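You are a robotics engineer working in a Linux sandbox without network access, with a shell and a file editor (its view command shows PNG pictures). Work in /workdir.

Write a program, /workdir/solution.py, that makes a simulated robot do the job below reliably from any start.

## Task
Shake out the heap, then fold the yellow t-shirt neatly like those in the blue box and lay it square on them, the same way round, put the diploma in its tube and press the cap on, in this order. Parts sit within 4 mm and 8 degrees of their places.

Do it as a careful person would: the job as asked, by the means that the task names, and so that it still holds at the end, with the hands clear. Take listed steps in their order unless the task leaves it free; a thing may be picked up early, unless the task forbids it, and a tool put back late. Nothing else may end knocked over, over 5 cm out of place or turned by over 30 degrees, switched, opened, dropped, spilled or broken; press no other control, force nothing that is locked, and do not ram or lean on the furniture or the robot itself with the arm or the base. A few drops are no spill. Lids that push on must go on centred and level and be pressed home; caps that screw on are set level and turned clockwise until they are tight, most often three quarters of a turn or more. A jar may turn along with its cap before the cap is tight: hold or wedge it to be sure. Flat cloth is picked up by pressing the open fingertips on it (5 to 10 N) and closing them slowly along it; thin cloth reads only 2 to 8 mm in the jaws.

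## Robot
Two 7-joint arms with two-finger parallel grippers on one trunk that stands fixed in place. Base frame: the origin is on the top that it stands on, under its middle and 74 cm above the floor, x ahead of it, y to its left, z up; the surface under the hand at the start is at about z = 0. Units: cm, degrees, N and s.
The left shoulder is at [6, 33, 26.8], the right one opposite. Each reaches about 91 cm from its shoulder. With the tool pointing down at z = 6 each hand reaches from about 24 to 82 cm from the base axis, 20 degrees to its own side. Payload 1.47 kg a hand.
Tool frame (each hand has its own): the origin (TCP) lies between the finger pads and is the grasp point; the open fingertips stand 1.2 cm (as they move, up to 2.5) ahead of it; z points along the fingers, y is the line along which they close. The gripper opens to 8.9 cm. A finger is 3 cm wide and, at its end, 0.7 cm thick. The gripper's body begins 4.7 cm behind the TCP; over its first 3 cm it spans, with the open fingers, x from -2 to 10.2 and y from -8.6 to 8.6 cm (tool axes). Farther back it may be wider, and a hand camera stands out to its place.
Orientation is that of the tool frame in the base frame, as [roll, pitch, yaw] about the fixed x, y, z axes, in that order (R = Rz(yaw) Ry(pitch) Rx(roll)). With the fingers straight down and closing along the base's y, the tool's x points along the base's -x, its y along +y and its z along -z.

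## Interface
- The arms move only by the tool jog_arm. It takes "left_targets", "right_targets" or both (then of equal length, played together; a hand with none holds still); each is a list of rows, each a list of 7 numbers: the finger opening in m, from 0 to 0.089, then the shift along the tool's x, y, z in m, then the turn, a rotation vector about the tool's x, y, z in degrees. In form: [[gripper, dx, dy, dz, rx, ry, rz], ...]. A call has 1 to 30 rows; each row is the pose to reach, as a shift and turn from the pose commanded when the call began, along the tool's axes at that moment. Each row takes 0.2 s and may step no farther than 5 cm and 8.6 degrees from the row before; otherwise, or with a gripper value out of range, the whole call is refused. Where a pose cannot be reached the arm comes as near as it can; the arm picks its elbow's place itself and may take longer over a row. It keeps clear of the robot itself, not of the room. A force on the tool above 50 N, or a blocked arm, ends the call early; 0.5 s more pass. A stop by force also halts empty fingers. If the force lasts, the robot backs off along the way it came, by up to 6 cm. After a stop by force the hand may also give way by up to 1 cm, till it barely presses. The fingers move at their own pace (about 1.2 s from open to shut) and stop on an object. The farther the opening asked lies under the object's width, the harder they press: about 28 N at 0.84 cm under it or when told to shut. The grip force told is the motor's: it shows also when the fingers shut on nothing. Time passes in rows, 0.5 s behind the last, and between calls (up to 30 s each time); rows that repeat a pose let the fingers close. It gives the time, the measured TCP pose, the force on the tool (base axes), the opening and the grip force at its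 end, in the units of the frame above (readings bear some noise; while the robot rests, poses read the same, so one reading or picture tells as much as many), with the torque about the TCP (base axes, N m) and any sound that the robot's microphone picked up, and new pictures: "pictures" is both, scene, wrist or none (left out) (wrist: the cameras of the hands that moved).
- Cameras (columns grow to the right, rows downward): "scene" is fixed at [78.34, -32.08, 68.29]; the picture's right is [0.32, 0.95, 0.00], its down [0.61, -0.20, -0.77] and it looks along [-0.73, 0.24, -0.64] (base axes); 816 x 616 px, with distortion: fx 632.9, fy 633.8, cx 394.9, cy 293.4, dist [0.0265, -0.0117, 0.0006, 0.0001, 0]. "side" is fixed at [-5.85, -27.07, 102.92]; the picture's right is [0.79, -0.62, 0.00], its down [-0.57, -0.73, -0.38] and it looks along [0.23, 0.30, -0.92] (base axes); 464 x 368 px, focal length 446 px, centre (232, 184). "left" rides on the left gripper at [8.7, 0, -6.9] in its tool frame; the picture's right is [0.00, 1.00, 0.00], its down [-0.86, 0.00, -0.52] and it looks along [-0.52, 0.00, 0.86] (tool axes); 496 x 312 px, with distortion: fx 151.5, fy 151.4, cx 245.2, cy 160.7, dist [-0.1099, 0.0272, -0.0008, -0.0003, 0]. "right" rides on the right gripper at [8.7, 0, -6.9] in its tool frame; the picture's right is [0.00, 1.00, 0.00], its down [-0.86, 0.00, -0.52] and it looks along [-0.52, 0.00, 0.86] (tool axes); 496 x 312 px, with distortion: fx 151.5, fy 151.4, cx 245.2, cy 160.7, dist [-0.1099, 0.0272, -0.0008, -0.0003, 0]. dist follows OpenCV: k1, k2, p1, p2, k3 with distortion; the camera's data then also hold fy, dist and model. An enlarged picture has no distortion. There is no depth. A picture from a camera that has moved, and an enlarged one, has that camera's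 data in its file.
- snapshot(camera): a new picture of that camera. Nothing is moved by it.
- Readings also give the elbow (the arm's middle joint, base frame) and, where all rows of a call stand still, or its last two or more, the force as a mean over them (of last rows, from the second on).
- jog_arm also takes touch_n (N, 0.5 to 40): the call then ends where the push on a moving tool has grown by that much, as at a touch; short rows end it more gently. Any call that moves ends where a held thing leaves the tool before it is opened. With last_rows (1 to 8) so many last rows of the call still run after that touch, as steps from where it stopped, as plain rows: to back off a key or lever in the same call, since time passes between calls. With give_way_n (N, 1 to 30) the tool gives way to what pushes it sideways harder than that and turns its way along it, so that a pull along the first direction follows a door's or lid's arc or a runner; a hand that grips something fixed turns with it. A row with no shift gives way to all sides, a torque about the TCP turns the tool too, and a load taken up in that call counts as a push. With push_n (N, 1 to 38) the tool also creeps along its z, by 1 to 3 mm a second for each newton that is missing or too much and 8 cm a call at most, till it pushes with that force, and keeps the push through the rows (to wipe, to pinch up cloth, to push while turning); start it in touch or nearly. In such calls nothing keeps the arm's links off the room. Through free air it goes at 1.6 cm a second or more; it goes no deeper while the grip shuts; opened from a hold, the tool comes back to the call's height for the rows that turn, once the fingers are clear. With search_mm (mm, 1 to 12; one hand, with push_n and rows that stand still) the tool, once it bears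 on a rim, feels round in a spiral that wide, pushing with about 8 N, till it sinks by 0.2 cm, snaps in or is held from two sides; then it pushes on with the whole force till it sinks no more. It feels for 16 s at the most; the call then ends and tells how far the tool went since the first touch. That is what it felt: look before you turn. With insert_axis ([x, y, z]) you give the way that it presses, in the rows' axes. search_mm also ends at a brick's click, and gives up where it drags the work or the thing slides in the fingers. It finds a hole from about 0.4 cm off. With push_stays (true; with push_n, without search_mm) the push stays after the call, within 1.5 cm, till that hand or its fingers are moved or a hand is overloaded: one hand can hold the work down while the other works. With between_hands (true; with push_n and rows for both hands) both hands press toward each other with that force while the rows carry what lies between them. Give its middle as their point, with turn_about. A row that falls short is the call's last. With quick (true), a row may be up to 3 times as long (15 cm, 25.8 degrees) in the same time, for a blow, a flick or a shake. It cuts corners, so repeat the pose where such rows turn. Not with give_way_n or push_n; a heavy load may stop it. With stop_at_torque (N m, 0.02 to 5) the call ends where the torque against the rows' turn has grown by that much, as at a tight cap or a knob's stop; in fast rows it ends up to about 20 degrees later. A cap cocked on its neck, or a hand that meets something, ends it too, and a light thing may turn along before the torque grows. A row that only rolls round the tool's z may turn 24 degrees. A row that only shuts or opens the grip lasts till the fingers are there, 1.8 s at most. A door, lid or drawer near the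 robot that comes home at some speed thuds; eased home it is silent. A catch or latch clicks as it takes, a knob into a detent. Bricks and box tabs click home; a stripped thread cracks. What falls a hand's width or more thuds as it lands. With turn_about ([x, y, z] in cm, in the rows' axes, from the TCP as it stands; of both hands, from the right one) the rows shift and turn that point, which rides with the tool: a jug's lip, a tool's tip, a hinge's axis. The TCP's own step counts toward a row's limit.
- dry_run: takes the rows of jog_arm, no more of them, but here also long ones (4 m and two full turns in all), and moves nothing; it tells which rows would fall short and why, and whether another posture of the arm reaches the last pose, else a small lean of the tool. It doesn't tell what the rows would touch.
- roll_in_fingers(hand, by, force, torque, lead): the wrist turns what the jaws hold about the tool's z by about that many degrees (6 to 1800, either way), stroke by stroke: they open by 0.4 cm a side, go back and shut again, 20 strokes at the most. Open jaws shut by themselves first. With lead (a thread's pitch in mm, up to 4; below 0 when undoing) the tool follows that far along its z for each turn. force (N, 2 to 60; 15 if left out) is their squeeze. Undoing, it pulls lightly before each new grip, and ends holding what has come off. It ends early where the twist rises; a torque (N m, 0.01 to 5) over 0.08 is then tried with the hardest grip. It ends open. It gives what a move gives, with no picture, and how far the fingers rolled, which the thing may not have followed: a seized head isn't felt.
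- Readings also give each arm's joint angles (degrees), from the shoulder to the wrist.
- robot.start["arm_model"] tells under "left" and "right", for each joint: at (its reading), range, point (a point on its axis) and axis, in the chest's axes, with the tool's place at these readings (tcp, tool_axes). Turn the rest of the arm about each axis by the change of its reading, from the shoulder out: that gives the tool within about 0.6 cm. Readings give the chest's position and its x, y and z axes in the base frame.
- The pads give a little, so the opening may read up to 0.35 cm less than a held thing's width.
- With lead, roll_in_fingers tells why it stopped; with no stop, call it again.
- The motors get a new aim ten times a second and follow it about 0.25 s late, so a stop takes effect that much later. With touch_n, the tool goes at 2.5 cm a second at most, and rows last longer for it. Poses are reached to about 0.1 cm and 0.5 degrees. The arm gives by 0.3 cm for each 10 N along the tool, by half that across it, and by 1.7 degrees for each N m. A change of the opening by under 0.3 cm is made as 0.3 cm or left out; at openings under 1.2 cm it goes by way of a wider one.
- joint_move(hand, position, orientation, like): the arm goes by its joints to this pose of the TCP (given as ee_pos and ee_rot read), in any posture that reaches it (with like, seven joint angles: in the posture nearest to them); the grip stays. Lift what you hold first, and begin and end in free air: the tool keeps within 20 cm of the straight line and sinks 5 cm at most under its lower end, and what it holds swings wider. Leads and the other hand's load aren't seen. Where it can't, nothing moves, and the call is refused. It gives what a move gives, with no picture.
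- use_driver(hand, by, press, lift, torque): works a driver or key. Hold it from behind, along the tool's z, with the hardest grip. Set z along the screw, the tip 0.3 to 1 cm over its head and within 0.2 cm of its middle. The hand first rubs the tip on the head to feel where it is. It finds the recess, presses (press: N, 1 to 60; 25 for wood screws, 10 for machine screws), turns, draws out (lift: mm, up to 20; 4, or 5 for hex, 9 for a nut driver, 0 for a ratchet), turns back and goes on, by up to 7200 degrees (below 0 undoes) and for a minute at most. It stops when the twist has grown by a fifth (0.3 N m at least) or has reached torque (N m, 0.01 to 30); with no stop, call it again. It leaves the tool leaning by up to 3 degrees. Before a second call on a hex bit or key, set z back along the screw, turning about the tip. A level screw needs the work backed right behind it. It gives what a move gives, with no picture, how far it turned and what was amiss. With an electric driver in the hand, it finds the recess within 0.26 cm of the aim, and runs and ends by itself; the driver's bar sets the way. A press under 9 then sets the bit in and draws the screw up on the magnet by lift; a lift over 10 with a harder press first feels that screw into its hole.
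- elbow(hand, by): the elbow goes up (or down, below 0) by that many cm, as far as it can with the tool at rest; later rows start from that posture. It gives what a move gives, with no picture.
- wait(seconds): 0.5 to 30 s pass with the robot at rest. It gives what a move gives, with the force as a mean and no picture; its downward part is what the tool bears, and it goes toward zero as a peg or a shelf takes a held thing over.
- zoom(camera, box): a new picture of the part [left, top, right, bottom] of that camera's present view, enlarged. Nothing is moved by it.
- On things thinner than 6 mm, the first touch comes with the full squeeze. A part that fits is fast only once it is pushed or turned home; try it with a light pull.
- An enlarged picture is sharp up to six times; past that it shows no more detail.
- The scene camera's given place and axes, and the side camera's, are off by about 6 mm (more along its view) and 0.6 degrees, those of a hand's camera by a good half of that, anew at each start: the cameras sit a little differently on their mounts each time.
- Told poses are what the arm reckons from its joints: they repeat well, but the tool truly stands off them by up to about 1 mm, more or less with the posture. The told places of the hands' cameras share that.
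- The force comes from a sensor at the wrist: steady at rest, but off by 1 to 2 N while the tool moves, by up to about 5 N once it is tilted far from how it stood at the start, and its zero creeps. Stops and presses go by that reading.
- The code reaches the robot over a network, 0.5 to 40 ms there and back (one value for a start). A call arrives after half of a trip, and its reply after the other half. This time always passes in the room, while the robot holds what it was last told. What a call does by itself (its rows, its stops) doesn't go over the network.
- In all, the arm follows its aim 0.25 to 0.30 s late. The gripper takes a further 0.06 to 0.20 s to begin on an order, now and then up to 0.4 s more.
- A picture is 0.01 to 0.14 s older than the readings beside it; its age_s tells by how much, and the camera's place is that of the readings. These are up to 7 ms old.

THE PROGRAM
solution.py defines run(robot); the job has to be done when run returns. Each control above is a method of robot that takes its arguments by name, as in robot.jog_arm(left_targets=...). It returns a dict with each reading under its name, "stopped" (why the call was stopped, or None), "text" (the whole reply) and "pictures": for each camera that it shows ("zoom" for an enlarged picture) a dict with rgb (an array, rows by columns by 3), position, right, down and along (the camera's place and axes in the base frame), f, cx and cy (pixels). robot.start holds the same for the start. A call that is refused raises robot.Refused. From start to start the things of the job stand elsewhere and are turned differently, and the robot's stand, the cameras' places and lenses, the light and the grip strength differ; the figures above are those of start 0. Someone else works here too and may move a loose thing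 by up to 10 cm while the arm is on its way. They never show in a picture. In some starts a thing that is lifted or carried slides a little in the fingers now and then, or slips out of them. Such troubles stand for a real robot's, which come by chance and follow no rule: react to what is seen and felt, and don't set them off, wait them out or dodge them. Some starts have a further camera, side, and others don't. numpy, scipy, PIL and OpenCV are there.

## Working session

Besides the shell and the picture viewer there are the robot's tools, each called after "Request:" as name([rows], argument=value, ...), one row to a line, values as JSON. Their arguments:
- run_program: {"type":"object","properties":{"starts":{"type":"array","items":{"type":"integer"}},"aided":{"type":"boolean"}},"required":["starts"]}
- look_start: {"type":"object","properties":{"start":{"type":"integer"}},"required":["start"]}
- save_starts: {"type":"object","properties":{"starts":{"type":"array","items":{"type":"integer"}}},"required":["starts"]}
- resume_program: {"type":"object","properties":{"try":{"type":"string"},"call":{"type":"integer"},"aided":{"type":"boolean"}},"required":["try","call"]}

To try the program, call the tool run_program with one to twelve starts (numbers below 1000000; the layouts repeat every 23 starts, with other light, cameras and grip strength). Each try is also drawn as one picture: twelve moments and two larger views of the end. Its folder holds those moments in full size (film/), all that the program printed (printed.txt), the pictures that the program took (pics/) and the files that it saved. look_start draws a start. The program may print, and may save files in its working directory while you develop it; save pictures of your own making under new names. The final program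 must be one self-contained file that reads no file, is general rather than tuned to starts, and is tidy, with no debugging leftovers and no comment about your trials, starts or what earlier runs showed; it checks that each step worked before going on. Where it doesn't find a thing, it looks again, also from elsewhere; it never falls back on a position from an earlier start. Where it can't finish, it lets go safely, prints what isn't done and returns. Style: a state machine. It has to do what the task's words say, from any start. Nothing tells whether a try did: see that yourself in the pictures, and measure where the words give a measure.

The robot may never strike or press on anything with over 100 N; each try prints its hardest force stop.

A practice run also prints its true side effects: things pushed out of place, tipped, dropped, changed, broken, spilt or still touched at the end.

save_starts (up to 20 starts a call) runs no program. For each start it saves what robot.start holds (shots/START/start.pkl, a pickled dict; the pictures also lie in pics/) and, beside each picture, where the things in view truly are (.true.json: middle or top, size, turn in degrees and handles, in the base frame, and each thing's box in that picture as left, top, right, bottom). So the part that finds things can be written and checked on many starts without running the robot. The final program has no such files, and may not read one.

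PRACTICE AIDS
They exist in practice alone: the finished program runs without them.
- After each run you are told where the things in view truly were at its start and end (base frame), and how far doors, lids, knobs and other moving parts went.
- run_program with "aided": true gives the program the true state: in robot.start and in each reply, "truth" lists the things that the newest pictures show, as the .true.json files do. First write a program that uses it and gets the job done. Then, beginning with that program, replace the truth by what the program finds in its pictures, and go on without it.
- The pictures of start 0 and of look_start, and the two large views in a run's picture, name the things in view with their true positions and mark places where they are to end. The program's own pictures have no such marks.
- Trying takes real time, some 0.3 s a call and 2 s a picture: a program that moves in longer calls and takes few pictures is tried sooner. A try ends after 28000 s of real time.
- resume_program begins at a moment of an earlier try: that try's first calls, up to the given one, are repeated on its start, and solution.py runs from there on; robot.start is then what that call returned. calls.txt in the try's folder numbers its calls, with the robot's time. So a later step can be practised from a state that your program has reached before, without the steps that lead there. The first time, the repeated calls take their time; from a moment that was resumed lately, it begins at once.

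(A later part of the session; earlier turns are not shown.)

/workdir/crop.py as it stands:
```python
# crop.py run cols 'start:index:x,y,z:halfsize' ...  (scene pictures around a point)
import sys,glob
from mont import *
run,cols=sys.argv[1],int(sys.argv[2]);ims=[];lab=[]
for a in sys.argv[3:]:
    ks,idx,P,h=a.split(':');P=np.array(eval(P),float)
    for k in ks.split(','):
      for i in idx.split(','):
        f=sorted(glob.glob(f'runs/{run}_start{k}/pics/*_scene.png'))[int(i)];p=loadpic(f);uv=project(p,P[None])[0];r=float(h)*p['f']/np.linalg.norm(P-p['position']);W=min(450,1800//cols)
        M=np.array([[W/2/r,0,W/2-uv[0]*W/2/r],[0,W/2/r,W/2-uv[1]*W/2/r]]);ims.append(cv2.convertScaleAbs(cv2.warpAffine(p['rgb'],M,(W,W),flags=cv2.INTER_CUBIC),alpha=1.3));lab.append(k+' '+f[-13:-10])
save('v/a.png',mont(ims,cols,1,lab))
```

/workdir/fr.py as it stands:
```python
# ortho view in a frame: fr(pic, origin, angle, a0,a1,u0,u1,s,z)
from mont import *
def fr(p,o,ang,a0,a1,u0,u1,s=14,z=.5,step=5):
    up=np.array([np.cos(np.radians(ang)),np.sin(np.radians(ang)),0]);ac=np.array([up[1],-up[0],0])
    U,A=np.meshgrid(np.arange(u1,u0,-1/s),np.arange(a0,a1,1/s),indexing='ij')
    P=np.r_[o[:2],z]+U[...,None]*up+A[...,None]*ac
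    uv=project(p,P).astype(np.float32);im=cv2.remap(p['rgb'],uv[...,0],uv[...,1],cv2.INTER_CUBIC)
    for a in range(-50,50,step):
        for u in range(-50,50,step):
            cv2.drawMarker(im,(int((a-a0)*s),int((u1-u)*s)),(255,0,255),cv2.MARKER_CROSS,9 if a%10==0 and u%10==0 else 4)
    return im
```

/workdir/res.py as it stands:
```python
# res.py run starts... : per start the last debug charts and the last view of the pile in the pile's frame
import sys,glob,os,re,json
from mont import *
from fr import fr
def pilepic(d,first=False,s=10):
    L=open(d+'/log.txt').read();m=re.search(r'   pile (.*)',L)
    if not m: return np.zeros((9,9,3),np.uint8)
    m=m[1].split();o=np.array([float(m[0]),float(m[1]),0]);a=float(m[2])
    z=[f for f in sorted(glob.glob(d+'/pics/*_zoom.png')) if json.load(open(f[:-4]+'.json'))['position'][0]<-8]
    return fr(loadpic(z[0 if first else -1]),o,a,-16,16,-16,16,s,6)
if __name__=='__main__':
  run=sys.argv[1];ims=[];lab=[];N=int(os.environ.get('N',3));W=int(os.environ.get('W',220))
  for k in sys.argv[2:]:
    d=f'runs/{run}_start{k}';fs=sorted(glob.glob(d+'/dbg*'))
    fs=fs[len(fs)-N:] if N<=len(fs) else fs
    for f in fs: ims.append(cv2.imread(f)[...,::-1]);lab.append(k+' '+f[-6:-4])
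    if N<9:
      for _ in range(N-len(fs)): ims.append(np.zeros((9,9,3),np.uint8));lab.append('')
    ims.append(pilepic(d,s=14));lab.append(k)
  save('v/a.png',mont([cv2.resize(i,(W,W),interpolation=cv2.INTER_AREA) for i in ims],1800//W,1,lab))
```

View /workdir/v/a.png

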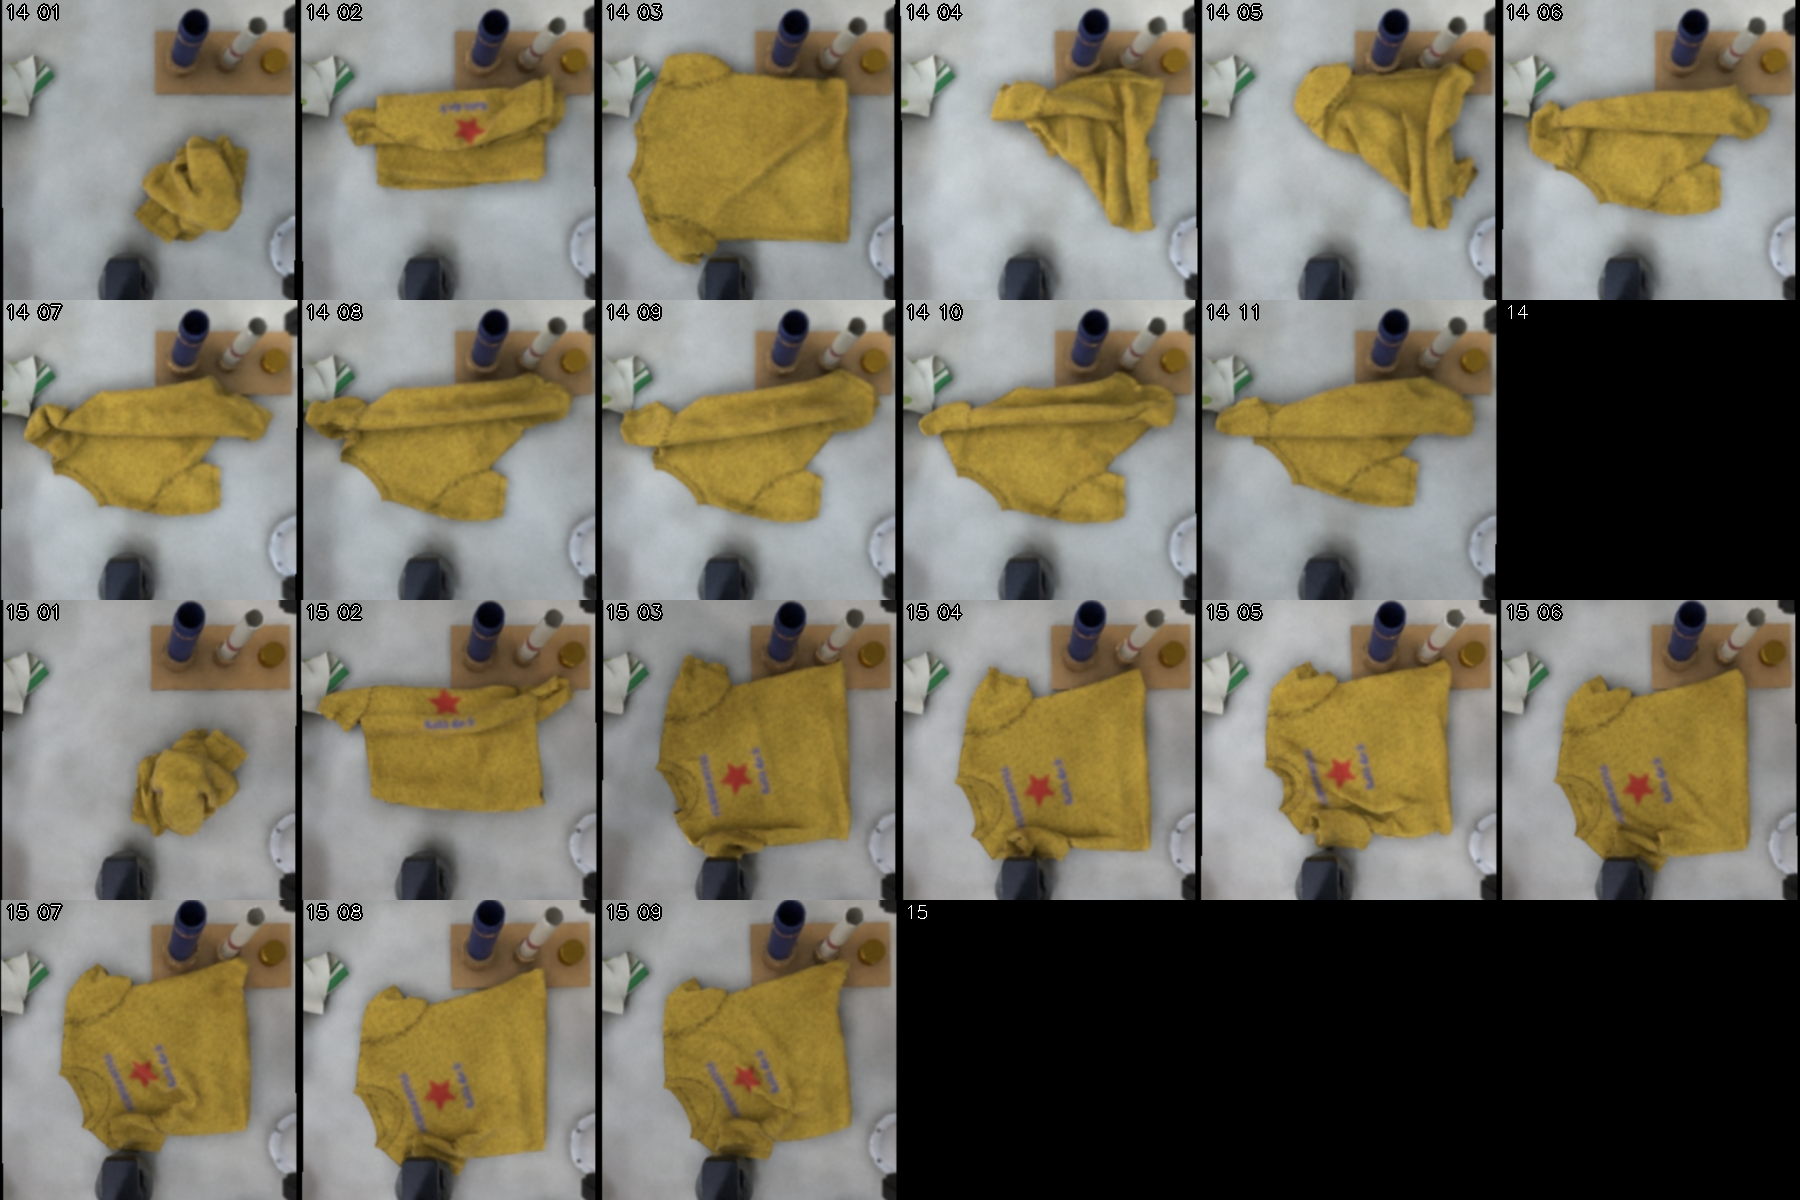

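```bash
cd /workdir && N=4 W=360 python res.py 016 17 21 1 18 7; for k in 3 10 11 17 18 20 21 1 4 7; do echo $k; grep SHOW runs/016_start$k/log.txt; done
```

```text
3
   SHOW [2.2, 20.3, 90.4, 39.6, -0.7, -12.2] 16.8/20.2 15.4/20.0 14.9/16.3 15.3/15.9 16.0/15.9
   SHOW [4.8, 22.3, 91.0, 42.4, -0.7, -14.3] 7.8/21.0 8.3/21.5 8.4/16.2 8.7/16.1 8.1/15.9
   SHOW [2.4, 22.2, 91.4, 43.1, -0.6, -14.0] 8.8/8.9 8.8/8.8 8.8/8.8 8.6/8.8 8.8/8.7
10
   SHOW [3.2, 21.2, 89.1, 41.6, -0.7, -14.8] 17.0/18.0 15.9/19.1 15.0/16.2 15.0/15.8 15.3/15.5
   SHOW [5.8, 20.7, 89.3, 43.2, -0.8, -14.4] 8.4/20.2 7.9/20.9 8.0/16.4 8.3/16.3 8.6/15.8
   SHOW [3.0, 20.7, 90.0, 42.7, -0.3, -14.2] 9.1/7.9 8.7/7.9 8.7/8.1 8.5/7.9 8.5/8.5
11
   SHOW [4.1, 20.3, 87.9, 39.9, -1.2, -14.3] 18.0/19.6 21.3/21.3 15.4/16.7 15.2/16.0 16.6/15.8
   SHOW [6.3, 19.9, 88.5, 41.9, -1.4, -13.8] 9.2/20.3 9.2/22.6 8.9/16.5 9.1/16.1 8.8/15.9
   SHOW [4.4, 20.1, 89.3, 42.3, -1.1, -14.1] 10.0/8.9 10.2/8.8 10.1/8.9 10.0/9.0 8.9/9.1
17
   SHOW [2.7, 19.4, 89.3, 41.0, -1.3, -14.4] 17.0/19.2 18.1/19.9 15.2/16.4 15.5/15.9 16.0/16.0
   SHOW [4.7, 19.2, 89.5, 42.2, -1.1, -14.0] 9.2/19.8 9.3/21.7 9.1/16.3 9.6/16.0 9.3/15.9
   SHOW [2.9, 19.5, 90.3, 43.1, -1.3, -14.0] 9.7/9.1 9.9/9.1 9.7/9.3 9.6/9.4 9.4/9.6
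18
   SHOW [3.7, 21.0, 88.3, 40.2, -1.4, -14.1] 17.4/19.8 16.0/21.4 15.0/16.4 15.2/16.2 16.0/16.0
   SHOW [5.6, 20.5, 89.1, 41.4, -1.1, -13.8] 8.5/20.3 8.3/21.8 8.3/16.2 8.3/16.1 8.2/15.8
   SHOW [3.4, 20.8, 89.7, 41.6, -0.7, -13.9] 9.3/8.3 9.4/8.2 9.2/8.4 8.8/8.3 8.5/8.5
20
   SHOW [1.1, 20.6, 91.7, 39.6, -1.2, -12.9] 19.4/16.2 19.4/16.0 15.2/16.0 15.6/15.8 15.8/15.8
   SHOW [3.6, 21.8, 91.9, 42.0, -1.0, -14.0] 8.1/17.7 8.3/18.7 8.4/16.0 8.4/15.8 8.3/15.9
   SHOW [1.3, 21.6, 91.8, 41.1, -0.5, -13.8] 9.0/8.8 9.2/8.4 9.0/8.5 8.7/8.5 8.5/8.5
21
   SHOW [0.6, 20.1, 92.9, 40.2, -1.7, -13.3] 18.7/16.6 17.9/16.7 14.9/16.7 15.7/16.2 16.0/15.9
   SHOW [2.0, 20.9, 94.8, 42.6, -0.7, -14.4] 9.7/17.6 9.6/17.3 9.3/16.4 9.1/16.1 8.9/15.8
   SHOW [0.5, 21.2, 94.2, 43.1, -0.3, -14.6] 10.5/9.3 10.4/9.0 10.3/9.2 9.6/9.2 9.3/9.3
1
   SHOW [1.1, 20.1, 92.6, 39.4, -0.7, -12.5] 18.5/19.3 19.0/17.6 15.4/16.0 15.6/15.8 15.7/15.8
   SHOW [3.3, 21.7, 93.5, 41.9, -0.6, -13.9] 8.2/18.7 8.1/21.3 7.7/15.8 7.3/15.8 6.9/15.9
   SHOW [1.2, 21.7, 92.9, 42.0, 0.0, -13.8] 9.5/8.9 9.4/8.5 9.1/8.5 8.9/8.4 8.1/8.0
4
   SHOW [5.8, 20.4, 86.9, 40.3, -0.4, -14.7] 17.7/18.7 17.7/20.6 15.3/15.7 14.4/15.5 15.8/15.4
   SHOW [8.2, 20.0, 87.9, 41.8, -0.5, -14.2] 8.9/19.9 8.8/21.6 8.8/16.0 9.2/15.8 8.8/15.7
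   SHOW [6.5, 20.1, 88.4, 42.2, -0.4, -14.0] 9.4/8.0 9.4/8.0 9.2/8.1 9.2/8.2 8.2/8.4
7
   SHOW [4.4, 20.8, 87.6, 40.6, -0.9, -14.1] 16.0/18.8 15.5/20.2 14.8/16.2 15.2/15.9 16.3/15.6
   SHOW [7.0, 20.4, 87.3, 42.2, -0.6, -14.2] 8.2/18.9 8.1/21.4 8.2/16.0 8.6/16.0 9.0/15.8
   SHOW [4.7, 20.6, 88.7, 42.7, -0.2, -14.0] 9.1/8.1 9.1/8.0 9.0/8.2 8.8/8.4 8.6/8.8
```

View /workdir/v/a.png

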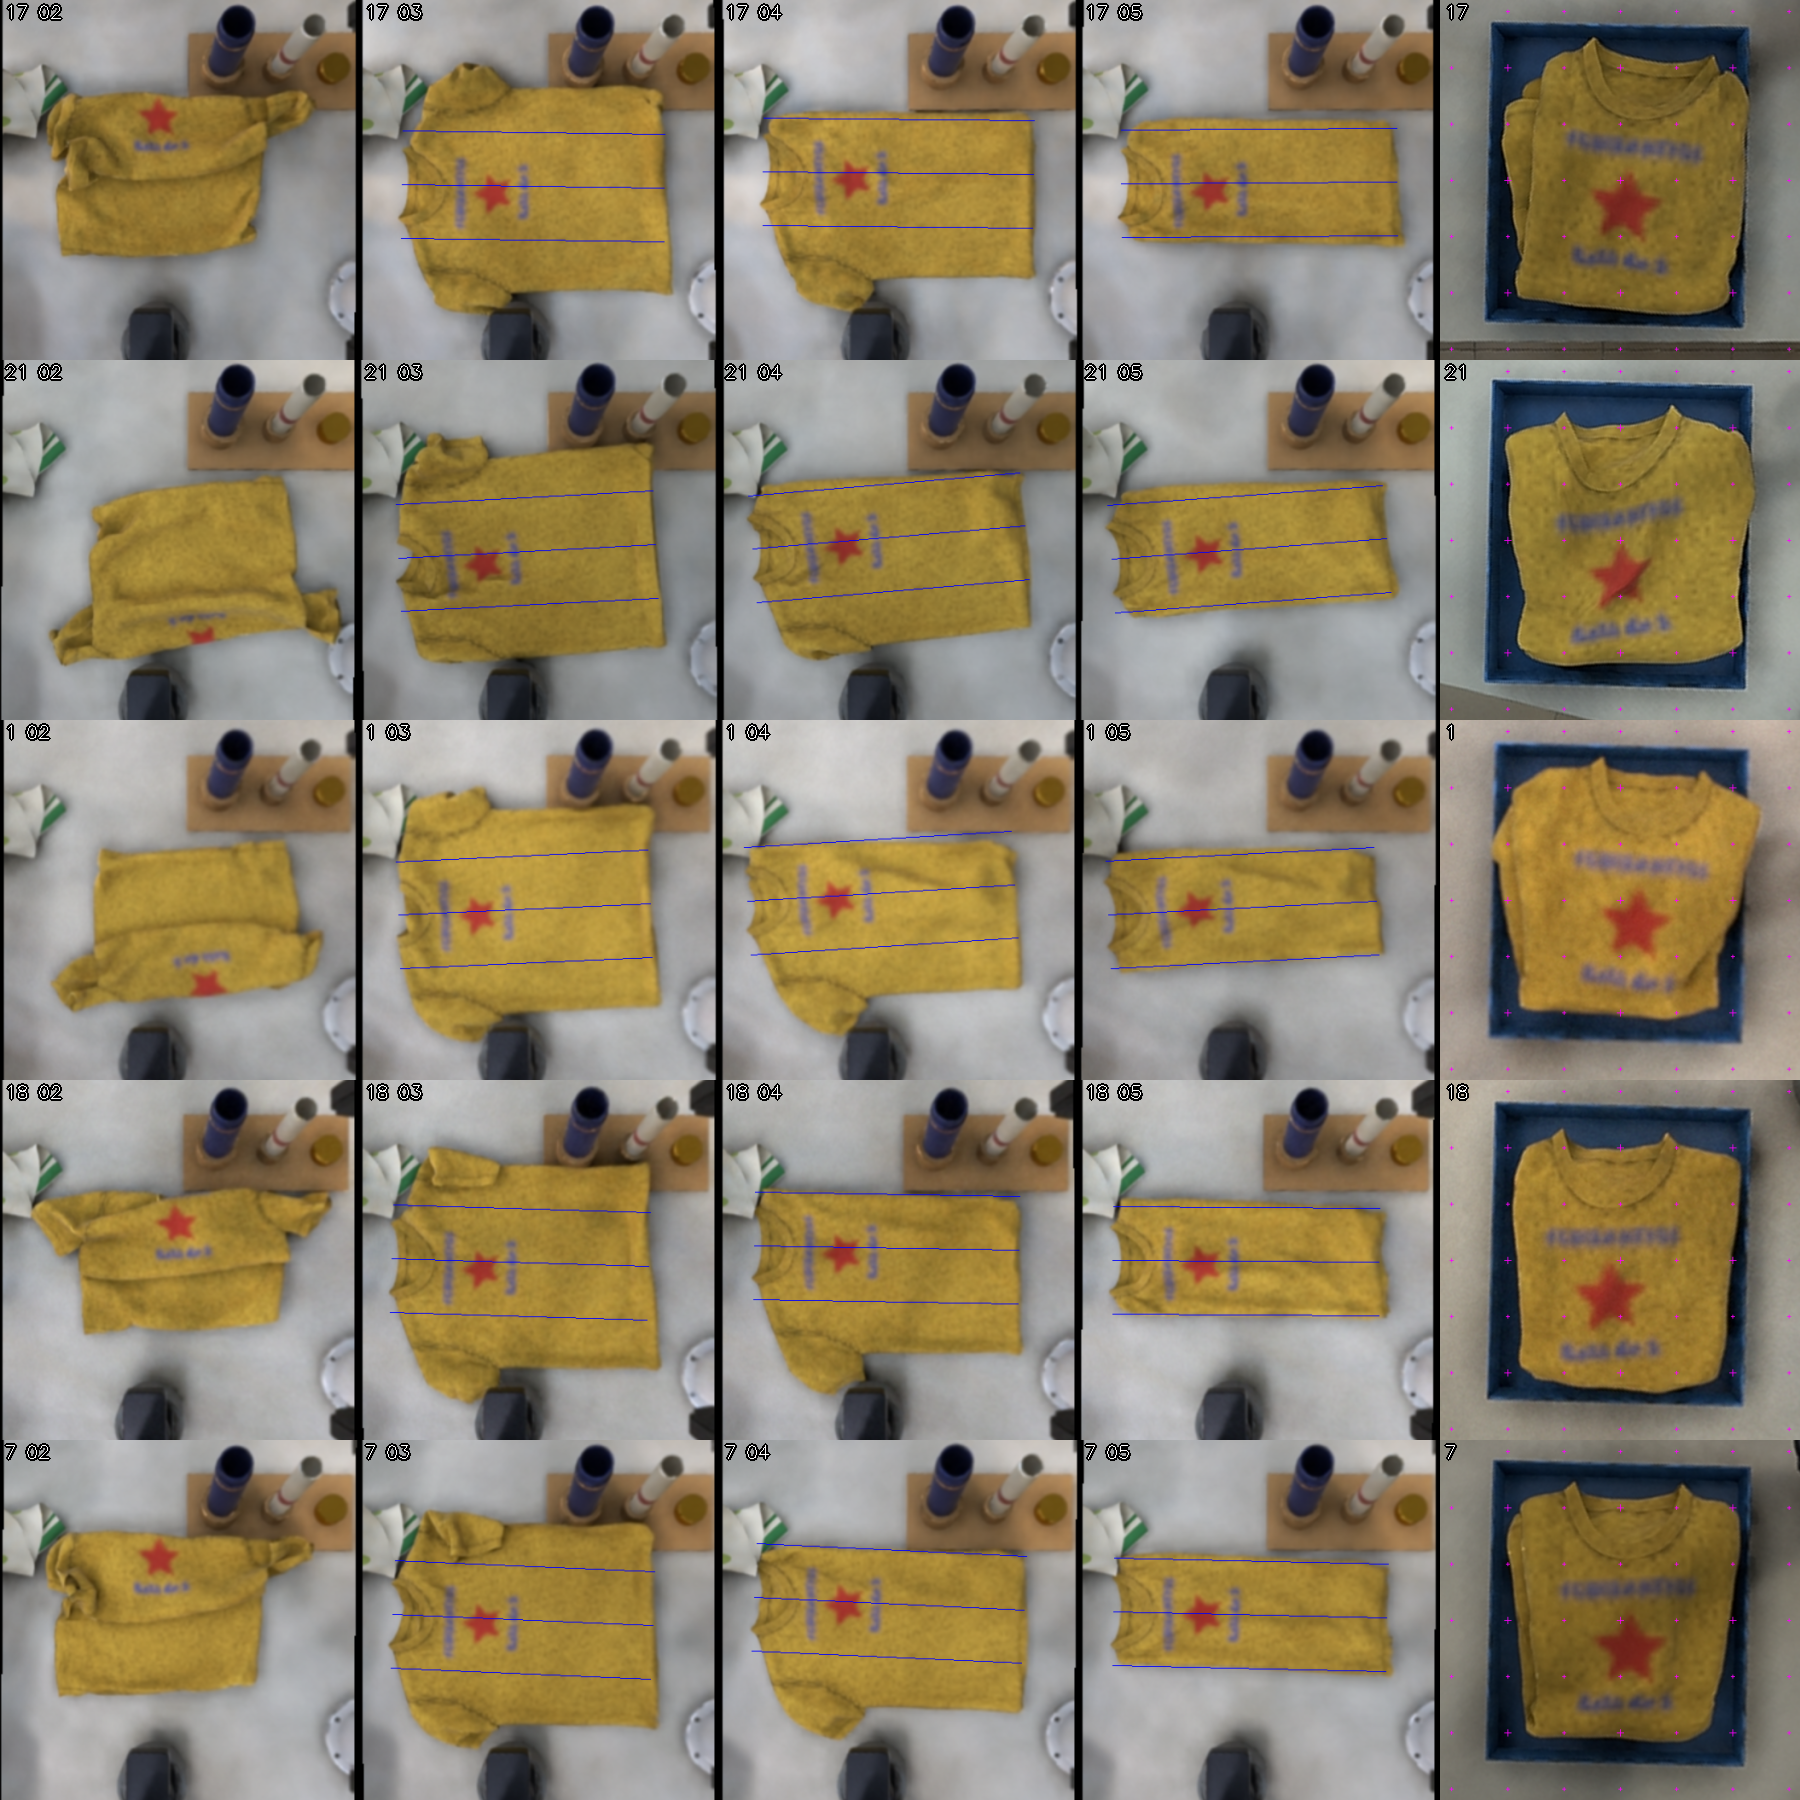

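```bash
cd /workdir && sed -n '96,108p' runs/016_start11/calls.txt | cut -c1-300; ls runs/016_start11; grep -c . runs/016_start11/printed.txt; grep -h 'MISS' runs/016_*/log.txt | grep -v pinch | cut -c1-200 | head -20; grep -h '   pile' runs/016_*/log.txt; grep -h -o '<[0-9]* [-0-9.]*>' runs/016_*/log.txt | sort | uniq -c | sort -k3 -n | head -20 | tr '\n' ' '
```

```text
96 202.3 s snapshot
97 202.3 s zoom
98 203.3 s wait
99 205.3 s joint_move
100 207.7 s joint_move
101 210.2 s jog_arm
102 210.2 s snapshot
103 210.2 s zoom
104 211.0 s jog_arm
105 211.0 s snapshot
106 211.0 s zoom
107 212.3 s jog_arm
108 212.4 s snapshot
calls.txt
dbg_01.png
dbg_02.png
dbg_03.png
dbg_04.png
dbg_05.png
film
film.png
log.txt
pics
printed.txt
solution.py
1
[278.5|1880] press r:[41.3,-9.7,14.5] [120,0,0] F[-3.4,-1.5,20.2] w4.33 MISS1.2   
[281.6|1884] put_cap_on r:[41.0,-9.9,19.4] [120,0,0] F[-0.4,0.1,0.0] w6.47 MISS1.2   
[290.7|1899] check_cap r:[40.7,-10.3,17.6] [120,0,0] F[-0.3,0.3,0.2] w1.48 MISS1.7   
[264.6|1938] press r:[41.2,-9.9,13.3] [120,-1,0] F[-1.6,-1.1,15.1] w4.32 MISS2.4   
[267.2|1942] put_cap_on r:[41.0,-10.0,18.4] [120,0,0] F[0.3,-0.2,0.0] w6.52 MISS0.9   
[275.0|1958] check_cap r:[40.6,-10.3,17.5] [120,0,0] F[0.1,0.1,0.0] w1.48 MISS1.9   
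[186.8|1796] lay l:[-17.6,-28.1,7.8] [-8,47,18] F[-0.1,0.0,0.2] w3.01 MISS4.1 r:[-32.0,-27.3,7.9] [171,-21,-37] F[0.4,0.1,0.4] w3.01 MISS3.7   
[187.6|1804] lay l:[-17.6,-28.1,7.8] [-8,47,18] F[-0.2,0.1,0.2] w3.01 MISS4.0 r:[-32.0,-27.5,9.1] [171,-21,-37] F[0.5,-0.1,0.0] w3.01 MISS2.5   
[494.2|3661] press r:[41.3,-9.7,14.6] [40,-1,-1] F[-0.9,-1.2,20.0] w4.29 MISS1.1   
[496.9|3667] put_cap_on r:[40.9,-10.0,19.4] [40,0,0] F[0.5,-0.3,0.1] w6.47 MISS1.3   
[183.6|1765] hold_up l:[37.9,-16.3,16.1] [-21,-24,-26] F[-6.7,0.2,-0.6] w0.40 MISS0.7 r:[9.0,-17.4,15.9] [2,-1,17] F[6.4,0.5,-0.7] w0.36   
[520.9|4031] press r:[41.8,-9.6,14.9] [40,-1,-1] F[-1.1,-1.2,21.5] w4.32 MISS0.9   
[524.0|4039] put_cap_on r:[41.5,-9.8,19.5] [40,0,0] F[0.4,-0.1,-0.2] w6.48 MISS1.4   
[266.7|1880] press r:[41.4,-9.6,14.4] [75,-1,-1] F[-1.9,-0.5,19.6] w4.23 MISS1.4   
[269.2|1886] put_cap_on r:[41.1,-9.9,19.3] [75,0,0] F[0.2,0.0,0.0] w6.51 MISS1.2   
[277.2|1901] check_cap r:[40.7,-10.1,17.6] [75,0,0] F[0.4,0.1,0.0] w1.47 MISS1.8   
[268.6|1939] press r:[41.3,-9.8,13.7] [120,0,0] F[-3.6,-1.9,17.2] w4.36 MISS2.0   
[271.7|1946] put_cap_on r:[41.1,-10.0,18.8] [120,0,0] F[0.3,-0.4,-0.1] w6.44 MISS0.9   
[280.0|1960] check_cap r:[40.7,-10.3,17.5] [120,0,0] F[-0.3,-0.2,-0.5] w1.51 MISS1.9   
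[258.3|1818] press r:[41.3,-9.8,14.7] [120,-1,0] F[-2.5,-1.9,21.5] w4.37 MISS1.1   
   pile -23.7 -13.0 114.0 16.7 20.6 -0.2 -3.1
   pile -28.3 -13.4 88.9 17.0 20.9 -0.2 -3.1
   pile -24.2 -18.1 80.8 17.1 21.1 -0.3 -3.1
   pile -26.0 -21.4 89.9 17.0 21.2 -0.3 -3.2
   pile -23.9 -17.8 87.7 16.9 20.9 -0.2 -3.1
   pile -26.6 -20.2 85.8 16.9 21.0 -0.3 -3.2
   pile -25.0 -19.4 103.5 17.2 21.4 -0.3 -3.2
   pile -23.7 -18.1 82.9 16.9 20.9 -0.2 -3.1
   pile -22.9 -14.7 112.8 16.8 20.7 -0.3 -3.1
   pile -24.2 -15.4 93.2 17.0 21.1 -0.2 -3.1
      2 <1 0.4>       1 <2 1.5>       3 <1 1.5>       2 <1 1.6>       2 <1 1.7>       4 <0 1.7>       1 <1 1.8>       7 <0 1.8>       1 <1 1.9>      13 <0 1.9>      18 <0 2.0>       1 <1 2.1>      22 <0 2.1>      20 <0 2.2>      18 <0 2.3>      17 <0 2.4>      14 <0 2.5>      18 <0 2.6>      10 <0 2.7>      10 <0 2.8> 
```

```bash
cd /workdir && grep -A12 'STATE shake_out' runs/016_start15/log.txt | cut -c1-220 | head -30; echo; grep -A9 'STATE shake_out' runs/016_start7/log.txt | cut -c1-220;  python crop.py 016 4 '15,7,4,14,1,3,10,21:0:27,-4,22:30'
```

```text
STATE shake_out
[22.2|60] pinch l:[12.0,-2.6,1.1] [30,14,8] F[-0.4,-0.5,0.5] w4.00 r:[22.9,-19.9,1.0] [-7,16,-2] F[0.1,0.3,0.7] w3.96 <0 2.3>  
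[30.6|175] pinch l:[12.0,-2.9,0.9] [30,14,8] F[0.6,-0.8,7.0] w0.20 r:[22.9,-19.8,0.7] [-7,16,-2] F[-0.3,1.4,7.8] w0.52   
[32.1|197] hold_up l:[14.6,-0.6,15.7] [30,1,0] F[0.3,-0.2,-0.5] w0.20 r:[25.3,-17.9,15.7] [-7,0,0] F[0.1,0.1,0.0] w0.48   
[33.2|207] hold_up l:[14.6,-0.7,15.7] [30,1,0] F[0.0,-0.2,-0.4] w0.20   
[34.9|228] hold_up l:[27.2,5.3,38.1] [1,0,0] F[-0.4,-0.1,-0.3] w0.20 r:[28.3,-14.7,38.0] [-36,0,0] F[-0.4,0.3,-0.3] w0.48   
[41.2|279] hold_up l:[26.5,18.4,38.2] [1,9,-8] F[0.1,-1.3,0.4] w0.20 r:[29.0,-27.8,38.0] [-36,0,0] F[-0.2,1.7,-0.1] w0.48 <0 2.3> stopped in row 15 (right hand): touch 
   front -1 1 13.0
[43.1|299] shake_out l:[15.6,18.6,38.9] [1,26,-25] F[-0.2,-0.4,1.3] w0.16 r:[17.8,-27.0,37.9] [-36,0,0] F[-0.3,1.6,0.0] w0.48 <0 2.7>  
[45.3|316] shake l:[15.6,17.6,38.8] [1,26,-25] F[-0.5,1.0,1.8] w0.16 r:[17.9,-26.0,38.1] [-36,0,0] F[-0.2,0.7,-0.3] w0.48   
[49.0|345] shake_out l:[29.6,15.5,9.0] [1,0,0] F[-0.2,0.0,-0.5] w0.16 r:[31.7,-22.5,9.0] [-36,0,0] F[0.0,0.1,0.0] w0.48   
[50.3|355] shake_out l:[29.7,15.5,9.0] [1,0,0] F[-0.1,0.1,-0.5] w3.96 r:[31.7,-22.5,9.0] [-36,0,0] F[0.1,0.1,0.2] w3.96   
STATE assess

STATE shake_out
[23.8|65] pinch l:[11.9,-3.3,1.0] [23,15,6] F[-0.5,0.8,0.6] w3.96 r:[22.5,-20.3,1.0] [4,16,1] F[-0.2,-0.4,0.2] w3.96 <0 2.3>  
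[32.4|183] pinch l:[12.0,-3.6,0.9] [23,15,7] F[-0.7,-1.2,7.2] w0.49 r:[22.5,-20.2,0.7] [4,16,1] F[-0.1,1.3,7.6] w0.43   
[33.8|207] hold_up l:[14.4,-1.1,15.6] [31,0,0] F[0.5,0.0,-0.1] w0.49 r:[25.1,-18.5,15.8] [4,0,0] F[-0.2,0.5,0.2] w0.40   
[34.9|220] hold_up l:[14.4,-1.1,15.6] [31,0,0] F[-0.2,0.5,-0.2] w0.49   
[37.2|248] hold_up l:[27.2,5.4,38.0] [2,0,0] F[-0.2,0.4,0.2] w0.49 r:[28.2,-14.7,38.0] [-25,0,0] F[-0.1,-0.4,-0.1] w0.29   
[41.9|294] hold_up l:[26.7,14.4,38.2] [3,6,-6] F[0.0,-1.3,-0.3] w0.49 r:[28.7,-23.9,38.0] [-25,0,0] F[-0.3,1.7,-0.1] w0.29 <0 2.3> stopped in row 11 (right hand): touch 
   front -1 1 12.25
[43.9|316] shake_out l:[15.8,14.6,39.0] [3,27,-25] F[-0.1,-1.4,0.2] w0.43 r:[17.7,-23.1,37.9] [-25,0,0] F[-0.1,1.0,-0.2] w0.29 <0 2.4>  
[46.1|335] shake l:[15.8,13.6,38.9] [3,27,-25] F[-0.4,-0.1,0.3] w0.43 r:[17.7,-22.0,37.9] [-25,0,0] F[-0.2,0.1,-0.4] w0.29   
```

View /workdir/v/a.png

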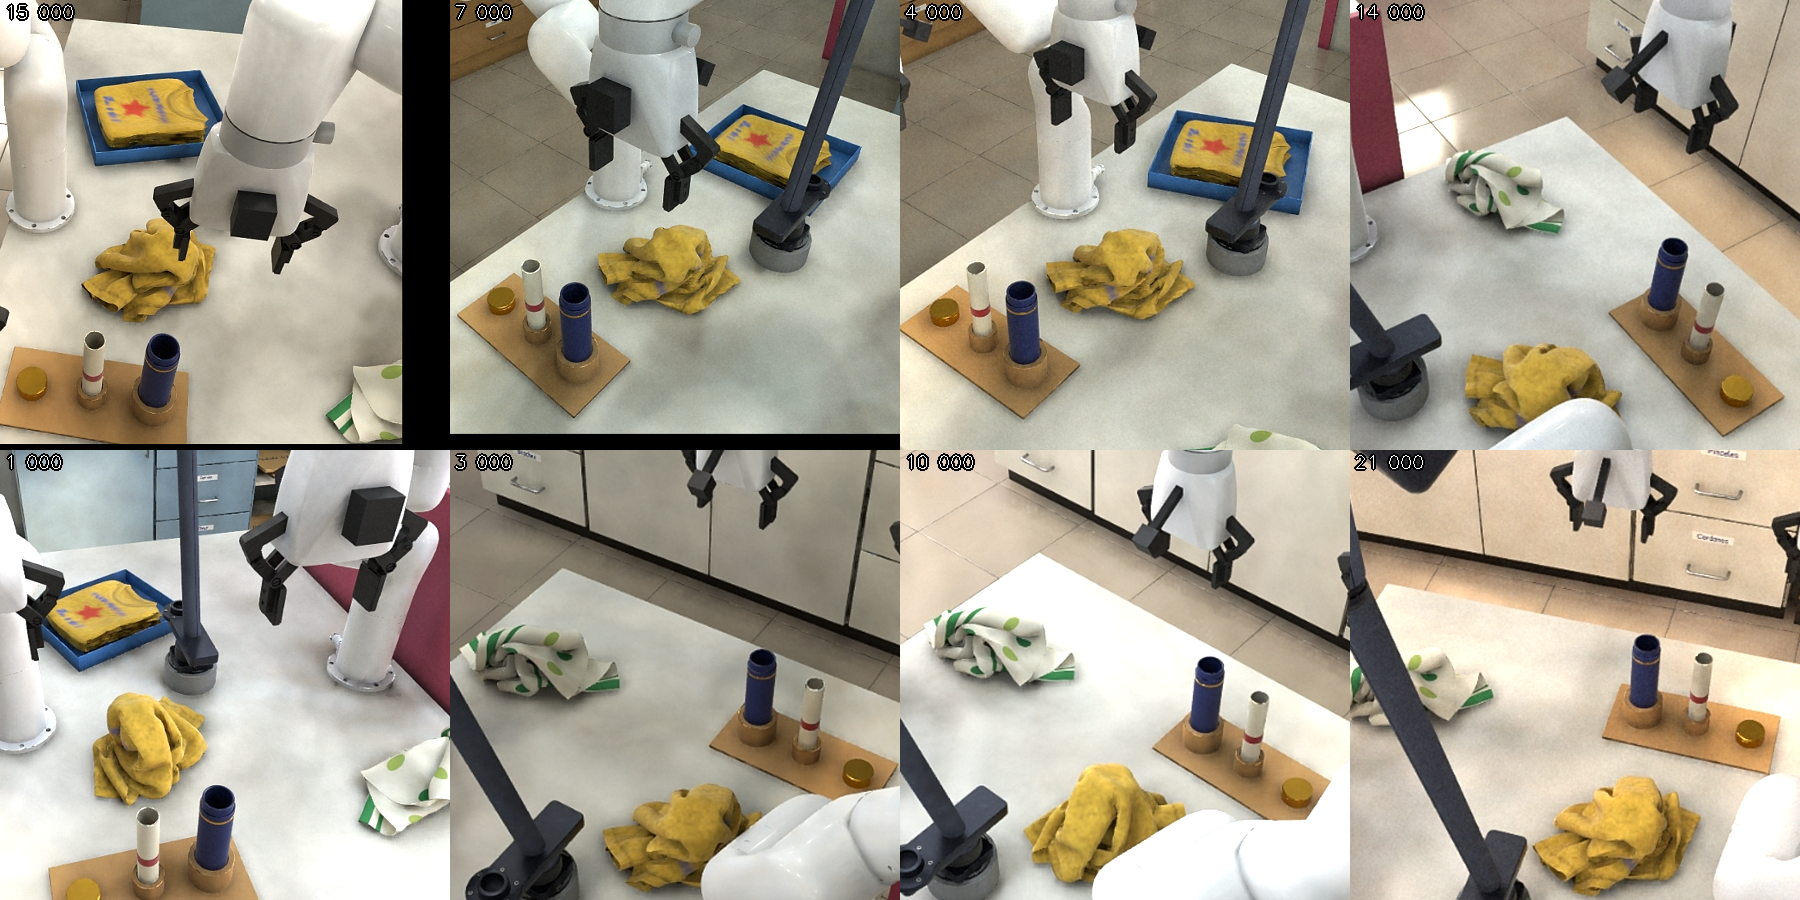

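```bash
cd /workdir && python crop.py 016 6 '15,7,4,14,1,3,10,21,11,17,18,20:1:27,-4,22:27'; cat t7.py
```

```text
import sys,glob,re,json
sys.argv=sys.argv[:1]
exec(open('fake.py').read());globals().update({k:v for k,v in G.items() if k not in('print',)})
from mont import *
def upright_chart(picture, middle, along, reach):
    axes = np.array([along, UP, np.cross(along, UP)])
    view = {**picture, **{name: axes @ picture[name] for name in ("right", "down", "along")}, "position": axes @ (picture["position"] - middle)}
    return Chart(view, table_colour(picture), np.zeros(3), reach, 4)
ims=[];lab=[]
for run,ks in(('015',[0,2,4,5,6,7,9,12,13,15,16]),):
  for k in ks:
    d=f'runs/{run}_start{k}';L=open(d+'/log.txt').read();l=[x for x in L.split('\n') if 'touch' in x and ' l:' in x and ' r:' in x][0];a,b=[np.array(eval(x)) for x in re.findall(r'[lr]:(\[[^]]*\])',l)]
    p=loadpic(sorted(glob.glob(d+'/pics/*_scene.png'))[1]);c=upright_chart(p,(a+b)/2-12*UP,heading(azimuth(a-b)),22)
    im=np.clip(c.rgb*190,0,255).astype(np.uint8)*c.seen[...,None]
    cloth=c.morph(c.morph(c.yellow|c.red,cv2.MORPH_CLOSE,3.5),cv2.MORPH_ERODE,1.0)
    blueness=c.rgb[...,2]/(c.rgb[...,0]+.01);x,y=c.grid[...,0],c.grid[...,1]
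    ink=cloth&(blueness>np.median(blueness[cloth])+.3)&(y>3)&(y<12)&(abs(x)<12)
    im[ink]=(0,255,255);rows=c.blobs(c.morph(ink,cv2.MORPH_DILATE,1.5),4)
    print(k,'A' if '[9.9' in L else 'B',[round(np.ptp(x[r&ink]),1) for r in rows],np.percentile(blueness[ink],[10,50,90]).round(2),np.median(blueness[cloth]).round(2))
    ims.append(np.rot90(im));lab.append(f"{k} {'A' if '[9.9' in L else 'B'} {c.camera.round().astype(int).tolist()}")
save('v/a.png',mont(ims,6,1.7,lab))
```

View /workdir/v/a.png

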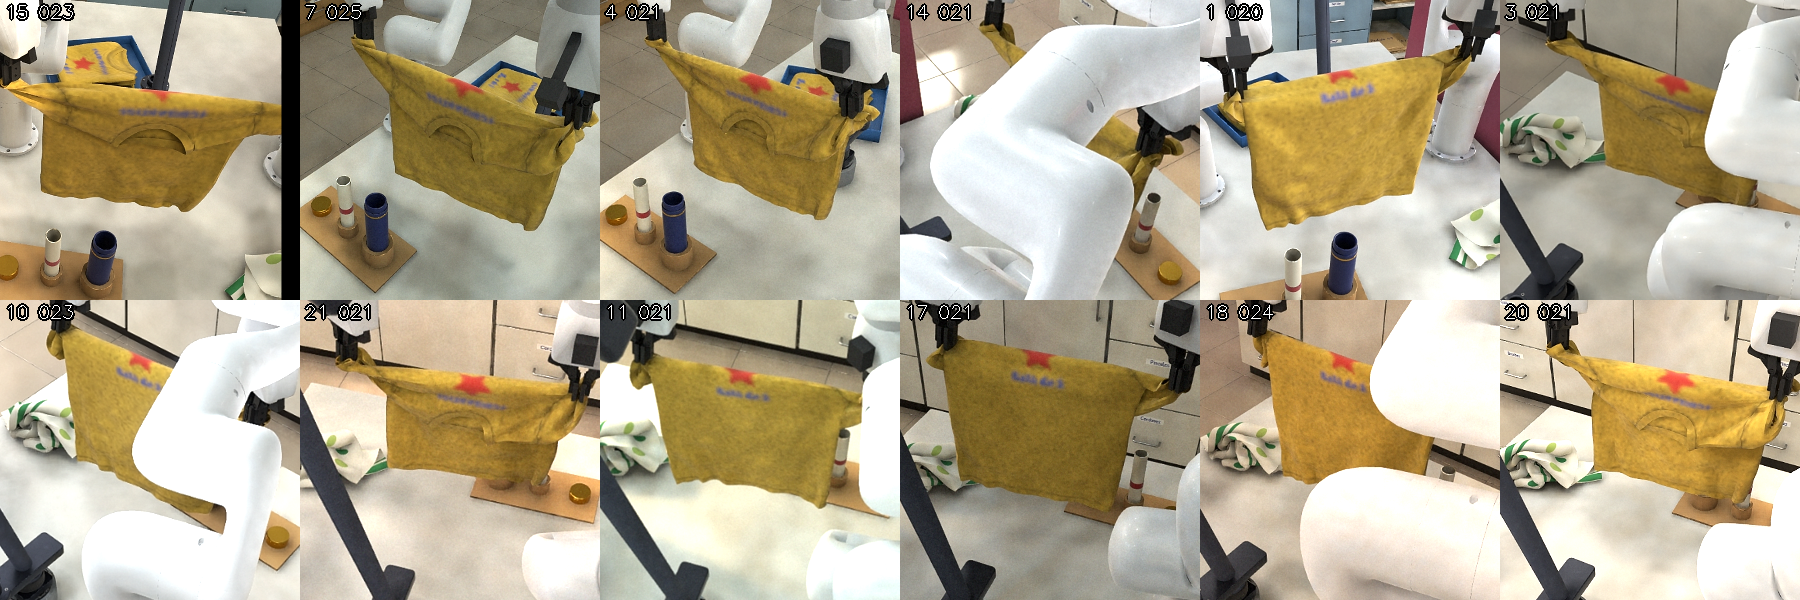

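```bash
cd /workdir && for k in 1 3 10 17 21 11; do echo $k; sed -n '/STATE fold_far/,/STATE measure/p' runs/016_start$k/log.txt | grep -E '\] (pinch|fold_side|lay) l.* r:' | grep -v 'w[1-9]\.' | sed 's/^\[[^]]*\] //' | cut -c1-200; done; python crop.py 016 6 '1,3,10,17,21,11:3:30,-4,4:26' '1,3,10,17,21,11:4:22,-4,4:26'
```

```text
1
pinch l:[30.3,13.8,0.7] [-87,-1,-15] F[-0.4,-0.8,6.2] w0.39 r:[31.8,-18.8,0.9] [-83,-7,24] F[-1.8,0.0,7.7] w0.31 MISS0.7   
fold_side l:[15.1,13.4,14.7] [-87,2,-24] F[0.3,0.1,-0.9] w0.35 r:[16.6,-19.4,14.2] [-87,1,1] F[0.1,0.1,-0.2] w0.20   
lay l:[31.3,14.0,1.7] [-88,2,-13] F[0.1,0.4,-0.7] w0.35 r:[32.7,-18.7,1.7] [-85,-14,12] F[-0.4,0.0,0.2] w0.20   
pinch l:[15.7,14.6,0.7] [-86,1,-16] F[0.5,0.7,6.1] w0.39 r:[18.0,-20.0,0.7] [94,-1,16] F[-1.5,0.6,7.9] w0.47   
fold_side l:[28.7,15.8,14.6] [-86,10,-9] F[-0.3,-0.5,-0.8] w0.35 r:[30.8,-19.7,14.3] [93,0,0] F[0.0,0.7,-0.1] w0.43   
lay l:[14.8,14.8,1.9] [-87,-19,-14] F[0.9,0.0,-0.2] w0.35 r:[17.0,-20.3,1.9] [94,0,21] F[-0.2,0.1,0.3] w0.43   
3
pinch l:[31.4,13.8,0.7] [-90,-3,-15] F[-1.1,0.6,7.2] w0.43 r:[31.5,-18.2,0.7] [-87,-3,21] F[-2.5,0.0,10.2] w0.41   
fold_side l:[16.0,14.0,14.9] [-90,1,-23] F[0.6,0.3,-0.1] w0.43 r:[16.2,-18.2,14.2] [-90,1,1] F[0.2,0.5,-0.3] w0.36   
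lay l:[32.2,13.9,1.7] [-89,-3,-17] F[0.1,-0.3,-0.1] w0.41 r:[32.5,-18.5,2.0] [-95,-6,-21] F[0.0,0.6,-0.3] w0.36   
pinch l:[16.9,15.6,0.7] [-89,0,-16] F[0.8,1.5,7.9] w0.56 r:[17.7,-19.5,0.6] [-89,-1,16] F[-0.6,-0.5,8.3] w0.69   
fold_side l:[30.0,16.2,14.6] [-89,10,-10] F[0.0,-0.3,-0.3] w0.36 r:[30.5,-19.7,14.3] [-89,0,1] F[-0.3,0.6,-0.1] w0.32   
lay l:[16.1,15.9,1.9] [-89,-20,-14] F[0.6,0.0,0.8] w0.32 r:[16.7,-19.7,1.9] [-89,1,21] F[0.1,0.2,0.5] w0.32   
10
pinch l:[32.0,14.8,0.7] [-91,0,-14] F[-0.3,0.3,7.3] w0.68 r:[31.8,-19.6,0.8] [89,-3,-18] F[0.4,0.0,6.6] w0.43   
fold_side l:[16.9,15.0,14.9] [-91,0,-25] F[0.8,-0.5,-0.5] w0.36 r:[16.3,-20.0,14.4] [89,2,2] F[0.4,0.4,-0.2] w0.43   
lay l:[33.4,14.7,1.9] [-91,19,-13] F[0.3,-0.4,0.6] w0.36 r:[32.8,-20.1,1.9] [89,-1,-22] F[-0.3,0.1,0.2] w0.43   
pinch l:[18.0,14.3,0.7] [-91,-1,-15] F[0.6,1.3,7.4] w0.56 r:[17.5,-21.0,0.8] [90,2,20] F[-0.7,0.6,6.5] w0.43   
fold_side l:[30.8,14.6,14.2] [-91,0,-1] F[0.0,-0.7,-0.4] w0.52 r:[30.3,-21.6,14.3] [89,0,0] F[0.0,1.0,-0.6] w0.43   
lay l:[16.9,14.5,1.9] [-91,-20,-14] F[0.7,-0.4,-1.0] w0.52 r:[16.6,-21.2,2.1] [89,-19,28] F[0.7,1.2,-1.4] w0.40   
17
pinch l:[32.0,12.7,0.7] [89,-1,-15] F[0.8,0.4,7.4] w0.35 r:[31.5,-20.5,0.8] [89,-1,-15] F[-1.6,0.6,7.7] w0.53   
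fold_side l:[16.4,13.3,14.8] [89,15,-16] F[0.3,0.2,-0.3] w0.32 r:[16.1,-20.9,14.7] [89,8,8] F[0.0,0.2,-0.6] w0.45   
lay l:[32.9,12.9,1.7] [89,9,-12] F[0.0,0.0,0.1] w0.32 r:[32.5,-20.9,1.8] [89,3,-18] F[-0.3,0.4,0.3] w0.49   
pinch l:[17.0,12.6,0.7] [-91,0,-18] F[1.1,0.7,8.1] w0.35 r:[16.5,-22.4,1.0] [90,1,29] F[-1.9,0.2,8.7] w0.32   
fold_side l:[29.8,13.0,14.6] [-90,0,-13] F[0.2,-0.7,0.1] w0.35 r:[29.5,-22.8,14.4] [89,0,0] F[-0.1,1.3,-0.2] w0.32   
lay l:[16.0,13.0,1.8] [-91,-21,-13] F[0.5,-0.2,0.4] w0.35 r:[15.7,-22.6,1.9] [90,2,24] F[0.4,0.2,0.4] w0.32   
21
pinch l:[30.0,13.8,0.4] [-87,0,1] F[0.6,-0.8,6.3] w0.40 r:[31.6,-19.0,0.9] [-84,-6,25] F[1.3,1.7,6.8] w0.45   
fold_side l:[14.7,13.3,14.8] [-87,4,-22] F[0.3,-0.2,-0.5] w0.40 r:[16.4,-20.2,14.3] [-87,2,3] F[0.3,0.4,-0.2] w0.40   
lay l:[31.0,13.9,1.5] [-87,19,0] F[0.4,-0.8,0.6] w0.40 r:[32.6,-19.4,1.9] [-97,-6,-19] F[-0.6,-0.8,0.2] w0.40   
pinch l:[14.7,13.5,0.8] [-85,2,-20] F[0.2,-0.6,5.8] w0.45 r:[17.6,-21.9,0.9] [95,-3,29] F[0.4,2.5,9.3] w0.35   
fold_side l:[27.5,15.1,14.6] [-85,1,-13] F[0.4,-0.3,-0.6] w0.45 r:[30.5,-21.1,14.3] [95,0,0] F[0.1,0.7,-0.5] w0.35   
lay l:[13.7,13.7,1.9] [-86,-19,-14] F[0.3,0.4,-0.6] w0.45 r:[16.8,-22.0,1.9] [95,0,23] F[1.1,1.3,-0.5] w0.35   
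11
pinch l:[33.0,13.6,0.8] [-92,-2,-23] F[-0.6,-0.1,6.6] w0.35 r:[31.8,-18.9,0.8] [84,-4,-12] F[-0.8,-0.1,6.1] w0.48   
fold_side l:[17.8,14.3,14.8] [-92,-1,-20] F[0.6,-0.7,-0.1] w0.35 r:[16.6,-18.8,14.4] [88,0,1] F[0.1,0.5,-0.1] w0.45   
lay l:[34.2,13.6,1.8] [-92,13,-18] F[0.2,-0.8,0.5] w0.35 r:[32.8,-19.6,1.8] [86,-2,-23] F[0.4,-0.2,0.5] w0.45   
pinch l:[18.4,13.8,0.6] [-91,0,-14] F[-0.9,-0.2,6.8] w0.48 r:[17.5,-21.2,0.8] [88,2,22] F[-1.1,1.1,6.4] w0.32   
fold_side l:[31.3,13.7,14.2] [-92,0,0] F[0.1,-0.9,0.0] w0.45 r:[30.4,-21.9,14.2] [88,0,0] F[-0.2,1.4,-0.8] w0.32   
lay l:[17.5,14.0,1.9] [-91,-20,-13] F[0.3,-0.7,0.2] w0.45 r:[16.5,-21.3,2.2] [89,-18,26] F[-0.3,1.8,-0.6] w0.32   
```

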